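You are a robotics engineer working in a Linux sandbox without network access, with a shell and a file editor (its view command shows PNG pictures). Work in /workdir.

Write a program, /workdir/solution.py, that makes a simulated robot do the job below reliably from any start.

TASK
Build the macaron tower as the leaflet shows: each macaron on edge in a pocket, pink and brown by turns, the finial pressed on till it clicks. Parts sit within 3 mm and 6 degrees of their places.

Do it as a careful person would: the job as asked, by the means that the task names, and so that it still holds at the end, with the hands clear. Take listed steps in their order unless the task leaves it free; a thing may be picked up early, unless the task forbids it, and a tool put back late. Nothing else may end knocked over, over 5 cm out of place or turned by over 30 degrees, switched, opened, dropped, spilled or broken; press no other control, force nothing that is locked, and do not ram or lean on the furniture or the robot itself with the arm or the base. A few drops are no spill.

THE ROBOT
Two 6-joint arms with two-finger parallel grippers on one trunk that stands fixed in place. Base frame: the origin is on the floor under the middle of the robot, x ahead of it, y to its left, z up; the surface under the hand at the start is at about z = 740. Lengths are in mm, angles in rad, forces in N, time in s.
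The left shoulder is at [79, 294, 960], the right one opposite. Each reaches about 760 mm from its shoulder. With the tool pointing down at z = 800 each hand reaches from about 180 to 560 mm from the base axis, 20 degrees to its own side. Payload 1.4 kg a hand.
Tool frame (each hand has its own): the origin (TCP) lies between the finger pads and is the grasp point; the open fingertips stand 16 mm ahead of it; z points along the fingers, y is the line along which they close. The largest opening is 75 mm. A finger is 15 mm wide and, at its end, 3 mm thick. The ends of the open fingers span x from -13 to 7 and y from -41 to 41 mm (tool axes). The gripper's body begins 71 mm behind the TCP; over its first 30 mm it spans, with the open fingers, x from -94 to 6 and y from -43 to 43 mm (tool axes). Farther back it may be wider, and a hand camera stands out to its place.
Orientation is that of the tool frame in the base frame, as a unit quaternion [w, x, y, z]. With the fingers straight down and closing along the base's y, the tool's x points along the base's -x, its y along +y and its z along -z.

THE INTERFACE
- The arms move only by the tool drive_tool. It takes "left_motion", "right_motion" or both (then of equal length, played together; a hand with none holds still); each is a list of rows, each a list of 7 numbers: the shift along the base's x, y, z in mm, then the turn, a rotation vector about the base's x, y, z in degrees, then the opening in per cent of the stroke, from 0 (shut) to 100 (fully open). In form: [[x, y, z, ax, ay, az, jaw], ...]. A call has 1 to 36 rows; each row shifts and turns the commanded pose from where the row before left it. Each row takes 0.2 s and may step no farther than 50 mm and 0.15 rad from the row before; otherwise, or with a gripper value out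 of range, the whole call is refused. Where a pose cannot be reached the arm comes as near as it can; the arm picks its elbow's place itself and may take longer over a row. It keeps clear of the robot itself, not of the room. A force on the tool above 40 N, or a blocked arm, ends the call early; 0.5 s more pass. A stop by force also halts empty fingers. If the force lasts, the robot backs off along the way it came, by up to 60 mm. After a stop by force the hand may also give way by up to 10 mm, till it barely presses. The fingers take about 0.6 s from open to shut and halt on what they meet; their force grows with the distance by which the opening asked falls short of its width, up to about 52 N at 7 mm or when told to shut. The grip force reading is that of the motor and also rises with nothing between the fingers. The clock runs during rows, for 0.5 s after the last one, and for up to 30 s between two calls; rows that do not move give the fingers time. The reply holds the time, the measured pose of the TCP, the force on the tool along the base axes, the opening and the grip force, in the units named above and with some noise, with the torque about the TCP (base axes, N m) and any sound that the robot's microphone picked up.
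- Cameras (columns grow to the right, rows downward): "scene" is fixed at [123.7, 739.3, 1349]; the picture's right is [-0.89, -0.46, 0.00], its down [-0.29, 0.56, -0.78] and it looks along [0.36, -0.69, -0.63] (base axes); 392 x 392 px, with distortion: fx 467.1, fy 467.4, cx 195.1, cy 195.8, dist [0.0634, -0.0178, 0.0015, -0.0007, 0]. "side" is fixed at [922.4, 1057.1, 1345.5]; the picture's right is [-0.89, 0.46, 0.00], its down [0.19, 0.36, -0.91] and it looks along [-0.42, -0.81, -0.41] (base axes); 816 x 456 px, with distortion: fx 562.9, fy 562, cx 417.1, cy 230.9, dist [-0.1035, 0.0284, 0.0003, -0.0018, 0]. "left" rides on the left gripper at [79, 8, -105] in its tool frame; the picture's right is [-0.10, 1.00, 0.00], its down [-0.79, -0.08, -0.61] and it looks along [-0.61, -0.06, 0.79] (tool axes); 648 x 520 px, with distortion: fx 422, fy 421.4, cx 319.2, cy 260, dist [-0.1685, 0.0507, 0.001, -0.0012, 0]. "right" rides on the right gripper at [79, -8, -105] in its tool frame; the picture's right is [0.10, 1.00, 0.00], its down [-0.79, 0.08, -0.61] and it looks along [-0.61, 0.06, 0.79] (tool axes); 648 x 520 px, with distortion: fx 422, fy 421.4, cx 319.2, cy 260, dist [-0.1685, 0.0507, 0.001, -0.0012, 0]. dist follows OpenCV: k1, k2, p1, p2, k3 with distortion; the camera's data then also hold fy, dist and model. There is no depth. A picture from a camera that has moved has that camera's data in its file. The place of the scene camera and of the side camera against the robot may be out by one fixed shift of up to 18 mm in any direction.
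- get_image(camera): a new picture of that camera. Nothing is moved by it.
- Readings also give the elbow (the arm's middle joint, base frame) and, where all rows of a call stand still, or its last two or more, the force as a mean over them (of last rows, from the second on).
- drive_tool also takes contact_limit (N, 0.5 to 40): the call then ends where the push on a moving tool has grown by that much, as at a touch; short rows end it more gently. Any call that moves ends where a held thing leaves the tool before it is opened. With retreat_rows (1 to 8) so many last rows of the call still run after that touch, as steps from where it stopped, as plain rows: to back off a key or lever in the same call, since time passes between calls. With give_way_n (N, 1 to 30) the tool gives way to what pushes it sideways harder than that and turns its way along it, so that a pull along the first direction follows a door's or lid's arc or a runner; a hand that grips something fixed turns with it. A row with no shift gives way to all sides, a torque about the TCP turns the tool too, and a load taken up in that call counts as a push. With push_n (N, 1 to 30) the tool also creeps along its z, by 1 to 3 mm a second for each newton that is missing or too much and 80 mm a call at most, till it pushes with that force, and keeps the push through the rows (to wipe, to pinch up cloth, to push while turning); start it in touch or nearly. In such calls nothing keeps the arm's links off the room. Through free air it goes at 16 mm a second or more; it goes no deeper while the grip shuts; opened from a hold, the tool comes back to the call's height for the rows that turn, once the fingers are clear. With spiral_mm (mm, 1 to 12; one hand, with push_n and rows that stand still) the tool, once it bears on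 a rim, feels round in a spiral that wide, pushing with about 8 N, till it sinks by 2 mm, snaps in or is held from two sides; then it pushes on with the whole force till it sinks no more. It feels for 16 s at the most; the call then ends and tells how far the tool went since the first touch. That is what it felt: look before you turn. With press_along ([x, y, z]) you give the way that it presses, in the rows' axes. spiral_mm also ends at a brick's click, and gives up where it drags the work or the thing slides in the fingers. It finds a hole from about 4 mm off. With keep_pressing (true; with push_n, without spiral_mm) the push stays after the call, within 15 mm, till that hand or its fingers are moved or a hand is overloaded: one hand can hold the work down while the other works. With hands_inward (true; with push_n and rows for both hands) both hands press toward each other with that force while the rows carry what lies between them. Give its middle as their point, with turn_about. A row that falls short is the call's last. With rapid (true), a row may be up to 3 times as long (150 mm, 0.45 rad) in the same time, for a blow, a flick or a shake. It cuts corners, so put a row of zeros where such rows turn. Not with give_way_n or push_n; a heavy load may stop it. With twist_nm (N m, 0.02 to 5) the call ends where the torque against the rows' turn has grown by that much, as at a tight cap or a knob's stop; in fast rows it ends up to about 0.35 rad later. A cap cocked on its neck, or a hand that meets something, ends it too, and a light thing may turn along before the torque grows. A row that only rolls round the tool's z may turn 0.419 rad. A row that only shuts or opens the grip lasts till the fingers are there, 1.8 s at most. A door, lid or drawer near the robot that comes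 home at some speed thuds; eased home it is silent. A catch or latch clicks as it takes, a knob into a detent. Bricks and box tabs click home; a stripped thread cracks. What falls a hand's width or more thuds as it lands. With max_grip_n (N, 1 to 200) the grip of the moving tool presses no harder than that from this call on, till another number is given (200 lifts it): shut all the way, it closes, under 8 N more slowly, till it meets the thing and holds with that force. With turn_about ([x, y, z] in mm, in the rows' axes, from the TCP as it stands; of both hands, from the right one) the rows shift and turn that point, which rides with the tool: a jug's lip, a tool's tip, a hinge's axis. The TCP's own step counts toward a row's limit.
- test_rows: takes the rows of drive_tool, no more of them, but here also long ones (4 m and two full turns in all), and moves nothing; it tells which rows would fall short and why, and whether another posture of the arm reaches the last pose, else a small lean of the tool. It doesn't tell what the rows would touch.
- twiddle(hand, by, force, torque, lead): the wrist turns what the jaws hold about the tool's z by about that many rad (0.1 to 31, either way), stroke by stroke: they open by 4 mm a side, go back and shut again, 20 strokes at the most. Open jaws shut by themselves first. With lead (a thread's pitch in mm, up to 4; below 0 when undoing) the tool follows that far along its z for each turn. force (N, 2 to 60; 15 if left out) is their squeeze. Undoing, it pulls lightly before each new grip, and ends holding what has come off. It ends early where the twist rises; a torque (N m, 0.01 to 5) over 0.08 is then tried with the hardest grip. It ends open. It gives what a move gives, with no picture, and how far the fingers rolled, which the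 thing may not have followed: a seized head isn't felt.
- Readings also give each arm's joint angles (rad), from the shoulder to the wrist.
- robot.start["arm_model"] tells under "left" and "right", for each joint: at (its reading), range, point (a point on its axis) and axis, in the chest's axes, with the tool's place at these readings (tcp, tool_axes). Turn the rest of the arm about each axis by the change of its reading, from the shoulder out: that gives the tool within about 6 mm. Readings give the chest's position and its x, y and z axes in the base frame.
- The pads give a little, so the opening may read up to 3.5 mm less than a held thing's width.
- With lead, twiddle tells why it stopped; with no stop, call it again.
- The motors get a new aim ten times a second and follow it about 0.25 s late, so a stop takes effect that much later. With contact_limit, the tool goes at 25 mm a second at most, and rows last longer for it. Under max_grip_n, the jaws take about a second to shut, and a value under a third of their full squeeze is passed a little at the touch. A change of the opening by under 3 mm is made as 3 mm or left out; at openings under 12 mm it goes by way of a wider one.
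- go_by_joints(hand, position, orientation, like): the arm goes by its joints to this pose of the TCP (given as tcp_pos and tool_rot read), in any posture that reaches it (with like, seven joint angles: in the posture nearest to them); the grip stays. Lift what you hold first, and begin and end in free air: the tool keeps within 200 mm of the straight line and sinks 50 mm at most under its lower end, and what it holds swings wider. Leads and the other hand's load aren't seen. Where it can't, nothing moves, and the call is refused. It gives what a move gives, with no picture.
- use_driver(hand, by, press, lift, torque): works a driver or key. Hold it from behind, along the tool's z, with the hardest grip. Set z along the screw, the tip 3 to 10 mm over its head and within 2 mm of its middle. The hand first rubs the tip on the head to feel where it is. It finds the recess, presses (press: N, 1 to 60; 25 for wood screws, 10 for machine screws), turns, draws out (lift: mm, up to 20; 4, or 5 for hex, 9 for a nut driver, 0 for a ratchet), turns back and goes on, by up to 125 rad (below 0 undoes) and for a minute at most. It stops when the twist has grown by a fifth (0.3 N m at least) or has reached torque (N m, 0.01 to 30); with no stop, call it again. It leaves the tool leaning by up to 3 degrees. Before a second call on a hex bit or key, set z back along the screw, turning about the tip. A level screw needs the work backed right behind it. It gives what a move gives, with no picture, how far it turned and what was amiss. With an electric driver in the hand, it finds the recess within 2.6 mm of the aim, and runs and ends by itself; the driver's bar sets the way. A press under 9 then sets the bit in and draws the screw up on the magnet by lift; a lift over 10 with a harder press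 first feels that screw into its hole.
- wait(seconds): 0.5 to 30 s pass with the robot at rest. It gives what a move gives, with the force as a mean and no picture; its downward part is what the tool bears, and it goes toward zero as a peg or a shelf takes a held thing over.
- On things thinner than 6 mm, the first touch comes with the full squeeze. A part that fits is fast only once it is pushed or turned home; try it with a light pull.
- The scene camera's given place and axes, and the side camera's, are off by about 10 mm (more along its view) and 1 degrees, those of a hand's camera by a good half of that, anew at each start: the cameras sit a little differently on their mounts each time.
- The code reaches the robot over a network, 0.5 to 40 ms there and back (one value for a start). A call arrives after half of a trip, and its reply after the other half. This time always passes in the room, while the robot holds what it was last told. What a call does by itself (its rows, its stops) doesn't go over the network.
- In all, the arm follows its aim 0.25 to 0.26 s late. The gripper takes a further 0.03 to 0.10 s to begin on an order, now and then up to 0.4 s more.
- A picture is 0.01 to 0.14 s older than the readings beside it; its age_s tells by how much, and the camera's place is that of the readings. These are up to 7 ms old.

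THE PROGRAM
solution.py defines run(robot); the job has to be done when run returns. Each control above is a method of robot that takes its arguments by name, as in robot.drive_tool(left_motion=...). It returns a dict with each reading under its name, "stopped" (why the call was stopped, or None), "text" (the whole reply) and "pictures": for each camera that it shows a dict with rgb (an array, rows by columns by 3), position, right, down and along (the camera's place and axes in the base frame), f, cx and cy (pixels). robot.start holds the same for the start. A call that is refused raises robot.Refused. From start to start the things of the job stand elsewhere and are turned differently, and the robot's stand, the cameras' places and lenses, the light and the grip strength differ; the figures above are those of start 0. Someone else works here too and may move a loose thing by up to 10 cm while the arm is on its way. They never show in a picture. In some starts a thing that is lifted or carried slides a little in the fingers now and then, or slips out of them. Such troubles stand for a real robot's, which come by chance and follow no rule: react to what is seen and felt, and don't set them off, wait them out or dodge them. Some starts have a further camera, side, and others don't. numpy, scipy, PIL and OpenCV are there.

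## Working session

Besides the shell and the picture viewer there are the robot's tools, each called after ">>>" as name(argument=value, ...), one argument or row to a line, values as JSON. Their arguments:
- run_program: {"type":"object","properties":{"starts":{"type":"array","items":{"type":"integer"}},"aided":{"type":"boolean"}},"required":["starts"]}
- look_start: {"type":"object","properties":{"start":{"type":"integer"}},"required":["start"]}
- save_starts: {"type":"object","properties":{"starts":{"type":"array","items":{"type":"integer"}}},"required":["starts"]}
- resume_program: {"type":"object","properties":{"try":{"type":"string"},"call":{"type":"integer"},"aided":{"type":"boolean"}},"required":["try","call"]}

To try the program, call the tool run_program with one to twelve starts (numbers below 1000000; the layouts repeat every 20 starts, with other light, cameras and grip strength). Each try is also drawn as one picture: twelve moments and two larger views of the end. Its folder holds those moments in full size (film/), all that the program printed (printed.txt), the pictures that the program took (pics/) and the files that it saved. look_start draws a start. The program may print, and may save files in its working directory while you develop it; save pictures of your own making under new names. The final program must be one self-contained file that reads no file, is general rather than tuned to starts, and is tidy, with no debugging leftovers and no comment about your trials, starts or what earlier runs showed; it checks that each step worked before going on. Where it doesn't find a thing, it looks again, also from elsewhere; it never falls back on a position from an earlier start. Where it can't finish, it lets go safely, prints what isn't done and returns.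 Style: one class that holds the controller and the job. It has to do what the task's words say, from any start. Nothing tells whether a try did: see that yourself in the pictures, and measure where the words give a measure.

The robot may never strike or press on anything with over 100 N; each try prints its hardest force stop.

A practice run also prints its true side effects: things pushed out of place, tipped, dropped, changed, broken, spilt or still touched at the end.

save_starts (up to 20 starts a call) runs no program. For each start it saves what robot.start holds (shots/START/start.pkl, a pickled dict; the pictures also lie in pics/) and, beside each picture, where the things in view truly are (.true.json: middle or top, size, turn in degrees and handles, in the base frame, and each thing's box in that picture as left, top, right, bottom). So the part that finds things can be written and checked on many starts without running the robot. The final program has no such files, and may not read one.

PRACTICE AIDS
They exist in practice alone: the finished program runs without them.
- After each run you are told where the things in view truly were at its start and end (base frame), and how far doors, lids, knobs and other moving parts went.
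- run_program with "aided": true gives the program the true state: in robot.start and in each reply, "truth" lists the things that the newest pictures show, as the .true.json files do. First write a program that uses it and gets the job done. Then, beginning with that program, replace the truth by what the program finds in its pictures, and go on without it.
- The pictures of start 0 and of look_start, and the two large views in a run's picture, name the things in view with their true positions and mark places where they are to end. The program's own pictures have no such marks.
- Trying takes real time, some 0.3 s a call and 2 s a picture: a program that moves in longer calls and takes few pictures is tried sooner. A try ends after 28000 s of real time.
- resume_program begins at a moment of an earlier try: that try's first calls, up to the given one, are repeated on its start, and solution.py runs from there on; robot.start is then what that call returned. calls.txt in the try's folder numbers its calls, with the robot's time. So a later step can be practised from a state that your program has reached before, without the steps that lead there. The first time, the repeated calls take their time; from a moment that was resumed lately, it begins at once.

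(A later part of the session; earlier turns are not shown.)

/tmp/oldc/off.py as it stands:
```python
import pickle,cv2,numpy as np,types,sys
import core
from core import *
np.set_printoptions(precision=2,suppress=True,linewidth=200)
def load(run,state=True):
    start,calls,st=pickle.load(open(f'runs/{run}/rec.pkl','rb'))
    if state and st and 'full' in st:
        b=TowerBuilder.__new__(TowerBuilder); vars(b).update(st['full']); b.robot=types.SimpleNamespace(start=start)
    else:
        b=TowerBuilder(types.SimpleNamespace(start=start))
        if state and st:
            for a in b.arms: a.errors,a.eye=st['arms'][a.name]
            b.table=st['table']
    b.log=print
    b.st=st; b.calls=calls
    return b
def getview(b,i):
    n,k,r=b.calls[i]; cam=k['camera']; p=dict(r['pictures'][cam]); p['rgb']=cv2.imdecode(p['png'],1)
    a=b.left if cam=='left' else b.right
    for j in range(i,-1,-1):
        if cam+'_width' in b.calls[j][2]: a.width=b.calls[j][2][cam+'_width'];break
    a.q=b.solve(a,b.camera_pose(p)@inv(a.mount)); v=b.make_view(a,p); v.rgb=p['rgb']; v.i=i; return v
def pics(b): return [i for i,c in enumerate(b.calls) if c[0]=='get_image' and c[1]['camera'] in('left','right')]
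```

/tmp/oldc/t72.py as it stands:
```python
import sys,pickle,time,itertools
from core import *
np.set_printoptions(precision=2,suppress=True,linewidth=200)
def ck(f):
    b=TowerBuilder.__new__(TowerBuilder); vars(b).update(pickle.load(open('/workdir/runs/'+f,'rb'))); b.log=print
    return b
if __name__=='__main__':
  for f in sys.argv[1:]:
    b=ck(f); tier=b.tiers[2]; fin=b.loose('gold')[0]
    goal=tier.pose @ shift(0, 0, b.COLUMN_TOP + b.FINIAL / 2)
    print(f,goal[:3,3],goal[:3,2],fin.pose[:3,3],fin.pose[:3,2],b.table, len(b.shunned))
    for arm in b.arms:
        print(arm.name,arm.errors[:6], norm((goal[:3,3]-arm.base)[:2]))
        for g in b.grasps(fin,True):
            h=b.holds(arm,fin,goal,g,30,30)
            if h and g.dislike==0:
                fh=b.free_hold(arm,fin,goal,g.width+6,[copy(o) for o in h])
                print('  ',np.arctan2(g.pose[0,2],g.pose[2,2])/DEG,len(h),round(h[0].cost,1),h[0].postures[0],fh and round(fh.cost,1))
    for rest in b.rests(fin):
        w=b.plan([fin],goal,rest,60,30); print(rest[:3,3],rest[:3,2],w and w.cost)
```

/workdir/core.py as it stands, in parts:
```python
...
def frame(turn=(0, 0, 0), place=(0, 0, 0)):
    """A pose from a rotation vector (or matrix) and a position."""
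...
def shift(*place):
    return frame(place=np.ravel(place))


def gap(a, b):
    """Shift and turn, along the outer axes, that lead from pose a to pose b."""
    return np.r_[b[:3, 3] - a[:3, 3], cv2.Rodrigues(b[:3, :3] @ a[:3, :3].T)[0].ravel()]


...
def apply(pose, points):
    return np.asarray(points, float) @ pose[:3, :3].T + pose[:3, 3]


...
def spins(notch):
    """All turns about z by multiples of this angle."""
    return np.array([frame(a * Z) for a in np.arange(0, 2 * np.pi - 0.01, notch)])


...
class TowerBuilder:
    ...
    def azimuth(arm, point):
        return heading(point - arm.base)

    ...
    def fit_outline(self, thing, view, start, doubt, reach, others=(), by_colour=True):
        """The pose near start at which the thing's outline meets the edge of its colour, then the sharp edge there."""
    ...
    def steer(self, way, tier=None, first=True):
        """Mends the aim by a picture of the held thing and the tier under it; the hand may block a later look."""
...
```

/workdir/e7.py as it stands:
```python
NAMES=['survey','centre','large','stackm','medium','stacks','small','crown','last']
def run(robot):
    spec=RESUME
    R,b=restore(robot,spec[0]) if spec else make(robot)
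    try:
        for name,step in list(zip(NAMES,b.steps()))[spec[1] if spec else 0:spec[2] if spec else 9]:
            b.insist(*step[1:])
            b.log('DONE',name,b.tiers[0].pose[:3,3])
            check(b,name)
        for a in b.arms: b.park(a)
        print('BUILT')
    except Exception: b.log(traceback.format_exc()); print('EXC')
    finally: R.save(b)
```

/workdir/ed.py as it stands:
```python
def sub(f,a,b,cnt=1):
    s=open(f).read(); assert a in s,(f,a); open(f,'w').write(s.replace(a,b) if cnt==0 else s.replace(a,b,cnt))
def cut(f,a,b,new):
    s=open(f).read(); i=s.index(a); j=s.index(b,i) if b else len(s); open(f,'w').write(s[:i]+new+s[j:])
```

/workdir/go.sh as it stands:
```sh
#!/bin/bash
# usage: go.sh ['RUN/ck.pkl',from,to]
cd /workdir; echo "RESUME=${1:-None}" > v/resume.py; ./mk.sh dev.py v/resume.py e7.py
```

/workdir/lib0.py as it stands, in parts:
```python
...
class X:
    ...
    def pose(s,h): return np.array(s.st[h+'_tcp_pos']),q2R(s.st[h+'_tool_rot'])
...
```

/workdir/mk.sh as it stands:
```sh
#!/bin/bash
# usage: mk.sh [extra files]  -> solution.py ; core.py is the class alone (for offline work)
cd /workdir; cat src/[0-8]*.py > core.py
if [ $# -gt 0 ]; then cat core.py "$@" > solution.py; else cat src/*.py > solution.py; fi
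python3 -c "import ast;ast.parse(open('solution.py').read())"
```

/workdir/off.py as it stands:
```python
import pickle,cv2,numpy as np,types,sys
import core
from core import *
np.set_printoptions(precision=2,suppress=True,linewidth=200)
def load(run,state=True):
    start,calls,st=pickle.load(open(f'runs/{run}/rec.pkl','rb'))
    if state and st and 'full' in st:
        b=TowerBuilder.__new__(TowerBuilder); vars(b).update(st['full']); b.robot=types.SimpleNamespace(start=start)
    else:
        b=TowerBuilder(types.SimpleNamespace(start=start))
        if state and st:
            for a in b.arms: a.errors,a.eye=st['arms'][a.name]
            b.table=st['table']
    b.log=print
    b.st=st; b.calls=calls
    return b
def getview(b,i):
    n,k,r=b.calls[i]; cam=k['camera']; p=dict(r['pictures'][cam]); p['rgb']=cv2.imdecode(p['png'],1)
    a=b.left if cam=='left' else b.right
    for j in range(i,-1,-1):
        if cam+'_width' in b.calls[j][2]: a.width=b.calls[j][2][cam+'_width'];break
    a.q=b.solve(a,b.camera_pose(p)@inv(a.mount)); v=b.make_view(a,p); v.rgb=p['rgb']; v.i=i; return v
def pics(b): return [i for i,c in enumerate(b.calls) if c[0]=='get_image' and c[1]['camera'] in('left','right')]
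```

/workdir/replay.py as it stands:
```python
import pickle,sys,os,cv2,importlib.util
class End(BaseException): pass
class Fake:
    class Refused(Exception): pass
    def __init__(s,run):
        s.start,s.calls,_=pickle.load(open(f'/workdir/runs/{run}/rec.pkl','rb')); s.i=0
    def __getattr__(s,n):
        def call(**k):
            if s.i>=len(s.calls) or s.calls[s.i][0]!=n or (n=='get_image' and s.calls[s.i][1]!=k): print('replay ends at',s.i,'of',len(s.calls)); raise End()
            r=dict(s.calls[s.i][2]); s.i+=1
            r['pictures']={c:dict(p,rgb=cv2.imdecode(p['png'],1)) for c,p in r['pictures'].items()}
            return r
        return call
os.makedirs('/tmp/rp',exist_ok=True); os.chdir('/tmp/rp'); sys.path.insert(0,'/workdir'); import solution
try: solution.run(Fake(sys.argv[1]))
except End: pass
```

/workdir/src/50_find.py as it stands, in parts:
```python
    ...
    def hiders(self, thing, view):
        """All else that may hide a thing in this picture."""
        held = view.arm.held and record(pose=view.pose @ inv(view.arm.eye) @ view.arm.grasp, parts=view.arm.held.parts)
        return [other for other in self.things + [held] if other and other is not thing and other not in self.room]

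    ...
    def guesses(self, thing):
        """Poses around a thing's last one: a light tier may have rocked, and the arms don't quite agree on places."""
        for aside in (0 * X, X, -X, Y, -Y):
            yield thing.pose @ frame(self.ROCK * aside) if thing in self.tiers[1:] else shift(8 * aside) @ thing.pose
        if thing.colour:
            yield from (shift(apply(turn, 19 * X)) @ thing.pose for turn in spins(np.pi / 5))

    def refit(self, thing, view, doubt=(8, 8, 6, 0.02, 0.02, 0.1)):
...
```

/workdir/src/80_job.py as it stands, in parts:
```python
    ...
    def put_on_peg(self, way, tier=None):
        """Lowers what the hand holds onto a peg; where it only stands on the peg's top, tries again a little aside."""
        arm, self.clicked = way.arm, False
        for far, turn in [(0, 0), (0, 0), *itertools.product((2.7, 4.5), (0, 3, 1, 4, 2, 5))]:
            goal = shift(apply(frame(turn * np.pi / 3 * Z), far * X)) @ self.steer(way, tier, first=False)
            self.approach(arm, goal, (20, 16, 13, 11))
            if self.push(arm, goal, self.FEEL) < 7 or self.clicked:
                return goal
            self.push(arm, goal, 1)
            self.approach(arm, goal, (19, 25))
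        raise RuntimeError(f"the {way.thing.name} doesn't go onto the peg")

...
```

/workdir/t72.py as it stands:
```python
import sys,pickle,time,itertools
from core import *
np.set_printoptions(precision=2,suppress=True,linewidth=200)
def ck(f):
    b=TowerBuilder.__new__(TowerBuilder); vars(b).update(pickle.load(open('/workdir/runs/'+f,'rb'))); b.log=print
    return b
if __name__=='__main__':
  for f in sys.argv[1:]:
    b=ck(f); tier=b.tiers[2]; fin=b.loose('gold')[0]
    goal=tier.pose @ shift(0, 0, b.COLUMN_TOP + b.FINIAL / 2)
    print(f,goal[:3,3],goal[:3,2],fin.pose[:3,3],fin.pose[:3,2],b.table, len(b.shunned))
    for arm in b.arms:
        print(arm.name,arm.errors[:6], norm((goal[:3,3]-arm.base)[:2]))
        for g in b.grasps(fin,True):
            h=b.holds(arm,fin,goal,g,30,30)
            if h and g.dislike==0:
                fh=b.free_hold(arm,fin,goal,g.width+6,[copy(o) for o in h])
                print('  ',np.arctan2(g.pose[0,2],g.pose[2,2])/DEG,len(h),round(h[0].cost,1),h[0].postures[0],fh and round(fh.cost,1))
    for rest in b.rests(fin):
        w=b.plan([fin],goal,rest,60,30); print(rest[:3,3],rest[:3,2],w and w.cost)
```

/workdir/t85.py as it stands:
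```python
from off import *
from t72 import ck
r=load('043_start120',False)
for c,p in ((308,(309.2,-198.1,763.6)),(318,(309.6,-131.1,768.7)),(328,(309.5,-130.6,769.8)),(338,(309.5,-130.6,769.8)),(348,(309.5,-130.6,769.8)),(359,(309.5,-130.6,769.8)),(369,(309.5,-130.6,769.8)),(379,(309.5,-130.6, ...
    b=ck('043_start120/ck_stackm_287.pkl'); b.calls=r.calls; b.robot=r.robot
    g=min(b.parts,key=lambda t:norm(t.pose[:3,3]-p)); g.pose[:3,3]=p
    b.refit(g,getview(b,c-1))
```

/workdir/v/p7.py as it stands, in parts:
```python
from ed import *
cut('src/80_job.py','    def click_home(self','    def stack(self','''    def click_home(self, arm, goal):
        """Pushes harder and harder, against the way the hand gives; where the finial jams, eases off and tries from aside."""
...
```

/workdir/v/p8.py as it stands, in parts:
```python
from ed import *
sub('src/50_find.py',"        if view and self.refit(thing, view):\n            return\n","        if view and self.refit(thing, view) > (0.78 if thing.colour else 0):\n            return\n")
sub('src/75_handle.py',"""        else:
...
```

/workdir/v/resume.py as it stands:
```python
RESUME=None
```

```bash
cd /workdir && sed -n '/Rs17/p' /dev/null; grep -n "small tier\|pressed\|STACKED" runs/043_start122/log.txt | sed -n '8,50p' | cut -c1-170; grep -B8 -A12 "TROUBLE" runs/043_start116/log.txt | cut -c1-170
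```

```text
155:[281 p70 547s] pressed 1 [ 0.69  0.55 11.47  0.01 -0.35  0.14] [-4.0, 3.9, 0.1] 21.10
157:[289 p71 554s] pressed 7 [ 0.36  0.13 10.76  0.24 -0.39  0.12] [2.2, -6.8, 8.9] 21.10
158:[290 p71 556s] pressed 1 [ 0.92  0.33 11.76 -0.09 -0.29  0.32] [-5.7, 5.8, -2.8] 21.10
160:[298 p72 563s] pressed 7 [ 0.75  0.59 10.53  0.42 -0.66 -0.38] [1.6, -6.9, 10.9] 21.10
161:[299 p72 564s] pressed 1 [ 1.55  0.22 11.    0.31 -0.7  -0.39] [-6.3, 8.1, 0.2] 21.10
163:[307 p73 572s] pressed 7 [-1.08  0.26 -0.7   0.03  0.15  0.33] [0.4, -1.4, 3.5] 21.10
164:[308 p73 573s] pressed 1 [-0.89  0.47 -0.31  0.04  0.16  0.23] [-3.5, 3.1, 1.0] 21.10
166:[311 p74 576s] STACKED [-2.41 -3.46  0.68] [-0.1  -0.17] 0.22
245:[438 p100 784s] STACKED [ 138.5  -283.68 -133.96] [-0.39  0.32] 24.13
246:[438 p100 784s] WAY right small tier [ 674.58 -177.7   745.35] 16.74 22.00 [0.22 1.23 0.75 0.53 1.71 0.16] [0.73 0.5  1.52 0.5  1.64 0.07] False False
247:[440 p101 793s] refit small tier 98 1.00 [-0.52  1.74 -1.16  0.13  0.16 -0.14]
248:[445 p101 800s] took small tier [-0.3   0.21 -0.77 -0.07  0.02 -0.04] 20.90 51.70
250:[447 p102 804s] held small tier 95 0.91 [ 0.79  0.25 -0.06 -0.08 -0.03 -0.27] 20.90
251:[451 p103 810s] held small tier 98 0.93 [-0.08  0.    0.08 -0.03 -0.06 -0.02] 20.90
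252:[456 p103 815s] pressed 7 [ 5.94  4.64 10.24  1.56 -1.79 -0.04] [1.5, 1.3, 10.1] 20.90
253:[457 p103 816s] pressed 1 [ 4.1   3.   10.61  0.99 -1.22 -0.05] [-6.2, -5.3, -1.9] 20.90
254:[460 p104 819s] held small tier 99 0.93 [ 0.05 -0.02  0.02  0.02  0.12 -0.01] 20.90
255:[465 p104 824s] pressed 7 [ 3.98  5.27 10.68  1.34 -1.64 -0.08] [1.1, 0.5, 7.3] 20.90
256:[466 p104 826s] pressed 1 [ 4.29  5.37 11.68  1.44 -1.6  -0.04] [-1.1, -2.8, 0.9] 20.90
257:[469 p105 828s] held small tier 99 0.94 [ 0.    0.03 -0.09 -0.03 -0.16 -0.01] 20.90
258:[474 p105 833s] pressed 7 [ 4.84  4.37 10.51  1.11 -1.1  -0.09] [1.5, 2.1, 10.0] 20.90
259:[475 p105 835s] pressed 1 [ 3.58  3.11 10.79  0.72 -0.74 -0.05] [-5.5, -4.4, -2.6] 20.90
260:[478 p106 837s] held small tier 99 0.93 [ 0.08  0.01 -0.03 -0.04  0.2   0.01] 20.90
261:[483 p106 842s] pressed 7 [ 5.58  4.6  10.24  1.16 -1.79  0.03] [2.2, 1.7, 10.1] 20.90
262:[484 p106 844s] pressed 1 [ 3.23  3.24 10.72  0.63 -1.21  0.26] [-6.2, -5.6, -1.6] 20.90
263:[487 p107 846s] held small tier 99 0.93 [ 0.02  0.   -0.03 -0.03  0.02 -0.02] 20.90
264:[492 p107 852s] pressed 7 [ 4.57  3.98 10.61  1.22 -1.42 -0.16] [1.5, 2.2, 10.4] 20.90
265:[493 p107 853s] pressed 1 [ 3.61  3.22 11.29  0.91 -1.14 -0.23] [-4.9, -4.6, -0.8] 20.90
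266:[496 p108 856s] held small tier 98 0.93 [-0.05 -0.03  0.05  0.07 -0.21  0.01] 20.90
267:[501 p108 861s] pressed 7 [ 6.17  5.18 10.46  1.64 -1.68  0.02] [1.4, 1.7, 8.1] 20.90
268:[502 p108 862s] pressed 1 [ 4.11  3.71 10.85  1.22 -1.21  0.07] [-4.3, -2.8, -1.2] 20.90
269:[505 p109 865s] held small tier 98 0.93 [ 0.04  0.05 -0.06 -0.06  0.11 -0.02] 20.90
270:[510 p109 870s] pressed 7 [ 5.73  4.07 10.72  1.02 -1.4   0.17] [1.8, 2.7, 8.3] 20.90
271:[511 p109 871s] pressed 1 [ 4.75  3.   11.31  0.77 -1.1   0.24] [1.3, 1.4, 2.5] 20.90
272:[514 p110 874s] held small tier 98 0.93 [ 0.03  0.01 -0.04 -0.03  0.07 -0.01] 20.90
273:[519 p110 879s] pressed 7 [-0.   -0.55  0.01  0.11 -0.04 -0.36] [-0.9, -0.7, 2.0] 20.90
274:[520 p110 880s] pressed 1 [ 0.57 -0.27 -1.67  0.21 -0.23 -0.48] [0.4, 1.5, 6.4] 20.90
275:[523 p111 884s] refit small tier 70 0.87 [ 0.74 -1.36  0.85 -0.03  0.1   0.33]
276:[523 p111 884s] STACKED [ 0.13 -1.54  0.87] [ 0.11 -0.01] -0.15
281:[533 p113 907s] refit small tier 89 0.94 [ 3.97 -0.3   0.16  0.11 -0.17 -0.2 ]
283:[537 p114 910s] refit small tier 77 0.86 [-1.98  1.23  0.81  1.34  1.4   0.55]
285:[544 p115 918s] refit small tier 64 0.91 [ 1.61 -0.43 -0.97 -1.37 -1.34 -1.26]
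291:[553 p117 938s] refit small tier 109 0.95 [-1.23  0.95 -0.42 -0.15  0.3   1.09]
[103 p33 212s] refit brown macaron 98 0.99 [-0.77 -1.51  4.93  0.05 -0.87 -0.44]
[108 p33 218s] took brown macaron [ 0.11 -0.03  0.03 -0.07 -0.12  0.17] 21.20 5.20
[110 p34 223s] refit large tier 171 0.95 [-1.93 -1.35 -0.97 -0.06 -0.24 -0.1 ]
[110 p34 223s] held brown macaron 42 0.98 [-2.04 -0.32  1.78 -0.02 -0.34  0.09] 21.20
[114 p35 227s] refit large tier 149 0.93 [ 0.74  0.82  0.06 -0.14 -0.01  0.11]
[114 p35 227s] held brown macaron 42 0.95 [-0.04 -0.05  0.01  0.41 -0.75  0.07] 21.20
[121 p36 233s] refit large tier 177 0.96 [-0.15  0.32  0.74  0.11 -0.01 -0.01]
[121 p36 233s] examine brown macaron [(67, 0.68), (44, 0.42), (45, 0.45)]
[121 p36 233s] TROUBLE the brown macaron doesn't stand in its pocket
[127 p39 247s] refit large tier 204 0.90 [-0.1   0.88 -0.69  0.2   0.07  0.17]
[127 p39 247s] rival 0.70 pink [268.1  273.78 767.12] 88.56 0.90
[127 p39 247s] rival 0.70 yellow [376.39  -7.04 767.53] 89.43 0.87
[127 p39 247s] rival 0.70 brown [351.15 152.55 785.51] 89.45 0.75
[127 p39 247s] rival 0.70 gold [ 513.   -220.93  750.16] 89.61 0.73
[127 p39 247s] STUDIED [351.66 152.65 787.6 ] [] []
[129 p40 281s] refit large tier 199 0.99 [ 0.17 -1.04 -0.5   0.09  0.47 -0.22]
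[129 p40 281s] examine brown macaron [(26, 0.84), (28, 0.85), (18, 0.72)]
[129 p40 281s] examine brown macaron [(66, 0.86), (30, 0.39), (43, 0.66)]
[129 p40 281s] RESULT [-1.28  1.36 -0.05] [-1.68  0.94]
[131 p41 285s] refit large tier 198 0.99 [ 0.93  2.67 -0.41 -0.16 -0.11  0.32]
[131 p41 285s] examine brown macaron [(31, 0.97), (12, 0.39), (33, 0.71)]
```

```bash
cd /workdir && export OMP_NUM_THREADS=1 && python3 t84.py $(cd runs; ls -d 043_* | grep -v 120) 2>&1 | cut -c1-150; cat > t86.py <<'P'
from off import *
from t72 import ck
r=load('043_start120',False)
c,p=308,(309.2,-198.1,763.6)
b=ck('043_start120/ck_stackm_287.pkl'); b.calls=r.calls; b.robot=r.robot
g=min(b.parts,key=lambda t:norm(t.pose[:3,3]-p)); g.pose[:3,3]=p; v=getview(b,c-1)
for s in b.guesses(g):
    f=b.fit_outline(g,v,s,(8, 8, 6, 0.02, 0.02, 0.1),9,b.hiders(g,v)); print(gap(g.pose,s)[:3],int(f.support),f.count,round(f.share,2),f.inside,gap(g.pose,f.pose)[:3])
P
python3 t86.py
```

```text
start112 overm l tries 1 ok 0.99 [-0.51 -0.88  2.43] tilt [0.18 0.04]
start112 overs r tries 1 ok 0.99 [0.02 0.37 0.55] tilt [ 0.44 -0.79]
start113 overm l tries 1 ok 1.00 [-0.35  1.59  0.52] tilt [-0.14  0.68]
start113 overs r tries 1 ok 1.00 [-0.23 -0.5   1.25] tilt [ 0.06 -0.48]
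start114 overm l tries 1 ok 0.99 [-0.17  1.87  1.1 ] tilt [0.02 0.45]
start114 overs r tries 1 ok 1.00 [0.24 1.77 0.77] tilt [ 0.83 -0.69]
start115 overm l tries 1 ok 1.00 [-1.49  1.48  2.33] tilt [-0.09  0.01]
start115 overs r tries 1 ok 1.00 [-0.08  1.55  1.5 ] tilt [ 0.07 -0.99]
start116 overm l tries 1 ok 0.96 [-1.32  0.72  4.21] tilt [-0.6   0.17]
start116 overs l tries 1 ok 0.99 [-1.16 -2.43  1.86] tilt [-0.37  0.68]
start117 overm l tries 1 ok 1.00 [-1.14 -1.24  2.37] tilt [-0.07  0.8 ]
start117 overs r tries 1 ok 0.97 [-0.47 -1.43 -0.13] tilt [ 0.2  -0.18]
start118 overm l tries 3 ok 0.99 [1.56 2.71 1.94] tilt [0.27 0.5 ]
start118 overs r tries 1 ok 0.99 [0.12 0.9  0.44] tilt [ 0.51 -0.14]
start119 overm l tries 2 ok 0.97 [0.9  0.88 0.43] tilt [0.43 0.56]
start119 overs r tries 1 ok 0.98 [-0.79 -0.57 -2.47] tilt [-2.36 -0.3 ]
start121 overm l tries 1 ok 0.82 [-2.96  1.59  1.52] tilt [ 0.47 -1.32]
start121 overs r tries 1 ok 1.00 [ 0.19 -0.51  0.77] tilt [0.42 0.13]
start122 overm l tries 5 ok 0.97 [-1.53  2.5  -0.29] tilt [0.25 0.03]
start122 overs r tries 8 ok 0.90 [ 0.13 -3.2  -1.69] tilt [ 0.18 -0.55]
start123 overm l tries 1 ok 0.98 [0.58 1.52 0.25] tilt [-0.17  0.12]
start123 overs r tries 1 ok 0.94 [ 0.12 -1.09 -2.23] tilt [ 0.41 -0.09]
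mean [-0.38  0.35  0.79] rms [1.02 1.61 1.72] over 2.5: 5 of 22
[0. 0. 0.] 29 96 0.31 0.010416666666666666 [ 2.69 -2.79 -0.53]
[8. 0. 0.] 42 97 0.44 0.0 [ 7.68 -1.52  2.83]
[-8.  0.  0.] 67 97 0.69 0.5051546391752577 [-14.04   1.19   4.64]
[0. 8. 0.] 25 98 0.26 0.01020408163265306 [1.88 6.34 4.89]
[ 0. -8.  0.] 23 97 0.25 0.030927835051546393 [ 3.53 -6.21  1.15]
[19.  0.  0.] 41 98 0.43 0.47959183673469385 [18.49  0.71  0.94]
[15.37 11.17  0.  ] 42 98 0.44 0.3979591836734694 [18.89  9.13  5.16]
[ 5.87 18.07  0.  ] 32 98 0.33 0.0 [ 4.6  17.57  0.72]
[-5.87 18.07  0.  ] 25 97 0.27 0.32989690721649484 [-11.37  15.28  -1.2 ]
[-15.37  11.17   0.  ] 41 97 0.42 0.4948453608247423 [-14.1    6.58   2.5 ]
[-19.   0.   0.] 66 97 0.69 0.5051546391752577 [-14.07   1.2    4.57]
[-15.37 -11.17   0.  ] 32 98 0.33 0.3877551020408163 [-14.28  -8.4    2.59]
[ -5.87 -18.07   0.  ] 20 87 0.24 0.22988505747126436 [ -6.57 -20.4   -0.7 ]
[  5.87 -18.07   0.  ] 27 97 0.28 0.010309278350515464 [  3.78 -17.18   2.02]
[ 15.37 -11.17   0.  ] 33 97 0.35 0.41237113402061853 [18.44 -5.89  4.62]
```

```bash
cd /workdir && export OMP_NUM_THREADS=1 && python3 - <<'P'
from ed import *
F='src/50_find.py'; J='src/80_job.py'
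sub(F,'''        if thing.colour:
            yield from (shift(apply(turn, 19 * X)) @ thing.pose for turn in spins(np.pi / 5))
''','''        for far, turn in itertools.product((15, 24), spins(np.pi / 4)) if thing.colour else ():
            yield shift(apply(turn, far * X)) @ thing.pose
''')
sub(J,'''        arm, self.clicked = way.arm, False
        for far, turn in [(0, 0), (0, 0), *itertools.product((2.7, 4.5), (0, 3, 1, 4, 2, 5))]:
            goal = shift(apply(frame(turn * np.pi / 3 * Z), far * X)) @ self.steer(way, tier, first=False)
''','''        arm, self.clicked = way.arm, False
        outward = self.azimuth(arm, way.goal[:3, 3])
        for far, turn in [(0, 0), (0, 0), *itertools.product((2.7, 4.5), (0, 3, 1, 4, 2, 5))]:
            aside = apply(frame((outward + turn * np.pi / 3) * Z), -far * Y)
            goal = shift(aside) @ self.steer(way, tier, first=False)
''')
P
./go.sh && time python3 t85.py; sed -n '/def confirm/,/def lose/p' src/50_find.py; grep -B14 -A3 "TROUBLE" runs/043_start122/log.txt | cut -c1-170 | head -30
```

```text
refit green macaron 96 0.97959185 [-24.44   1.68   3.42   0.02   1.54   0.08]
refit green macaron 99 1.0 [-21.7    0.01  -1.47   0.05   1.43  -0.94]
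refit green macaron 99 1.0 [-21.89  -2.12  -2.52   0.01   1.51  -1.11]
refit green macaron 101 1.0 [-21.03  -0.55  -2.36   0.01   1.49  -0.92]
refit green macaron 97 1.0 [-21.75  -2.18  -2.57   0.02   1.6   -1.1 ]
refit green macaron 101 1.0 [-22.66  -0.31  -2.58   0.09   1.56  -1.39]
refit green macaron 100 0.9174312 [-20.13  -0.46  -1.61   0.03   0.94  -0.96]
refit green macaron 102 0.9622642 [-19.88  -1.5   -1.63   0.03   1.08  -1.09]
    def confirm(self, thing, view):
        """Brings a thing's pose up to date from a picture; that it has left its place is an error."""
        if view and self.refit(thing, view) > (0.78 if thing.colour else 0):
            return
        before = thing.pose
        if not view or thing.colour or not self.respot(thing, view):
            self.lose(thing)
        if thing in self.missing or norm(gap(before, thing.pose) * np.repeat([1, 80], 3)) > 23:
            raise RuntimeError(f"the {thing.name} isn't where it was")

    def lose(self, thing):
[158 p43 301s] refit large tier 158 0.90 [ 0.21 -0.09 -0.29 -0.08 -0.11  0.06]
[158 p43 301s] held brown macaron 44 1.00 [ 0.13 -0.02 -0.17  0.29  1.61  0.34] 21.10
[165 p44 308s] refit large tier 201 0.98 [ 0.43 -0.07  1.86 -0.04 -0.    0.02]
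[165 p44 308s] examine brown macaron [(89, 0.91), (37, 0.35), (44, 0.41)]
[165 p44 308s] RESULT [-0.68 -2.61  0.69] [-1.    0.33]
[165 p44 308s] WAY left brown macaron [415.21 442.46 762.06] 0.73 22.00 [-0.45  0.71  1.71  0.69  1.59  1.09] [ 0.8   0.66  1.68  0.75  1.6  -1.17] False False
[167 p45 313s] refit brown macaron 97 0.99 [-4.49  4.43  2.76  0.05 -0.44 -0.58]
[172 p45 321s] took brown macaron [ 0.4  -0.03 -0.74 -0.07 -0.12  0.4 ] 21.10 6.10
[175 p46 330s] refit large tier 196 0.96 [-3.68 -7.03 -0.67  0.12  0.16 -0.01]
[175 p46 330s] held brown macaron 39 1.00 [-3.73 -0.17  0.59  0.3  -0.36 -0.31] 21.10
[179 p47 334s] refit large tier 172 0.91 [ 0.32 -0.72 -0.22 -0.1  -0.05 -0.04]
[179 p47 334s] held brown macaron 38 0.97 [-0.12 -0.02  0.11  0.15 -0.05 -0.2 ] 21.10
[186 p48 340s] refit large tier 215 1.00 [-0.3   1.33  0.84  0.01  0.12  0.11]
[186 p48 340s] examine brown macaron [(65, 0.66), (42, 0.41), (54, 0.52)]
[186 p48 340s] TROUBLE the brown macaron doesn't stand in its pocket
[192 p51 354s] refit large tier 260 0.96 [ 1.16  4.27 -0.47  0.16 -0.06  0.07]
[192 p51 354s] rival 0.70 brown [361.59  51.19 787.42] 89.99 0.81
[192 p51 354s] STUDIED [361.02  46.91 787.39] [] ['green']
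real	0m8.058s
user	0m7.824s
sys	0m0.228s
```

```bash
cd /workdir && export OMP_NUM_THREADS=1 && ./go.sh && python3 replay.py 043_start123 && tail -2 /tmp/rp/log.txt | cut -c1-200
```

```text
BUILT
[548 p120 977s] RESULT [-1.55  4.48 -0.52] [-0.07  0.19]
[548 p120 977s] DONE last [416.99  88.97 769.41]
```

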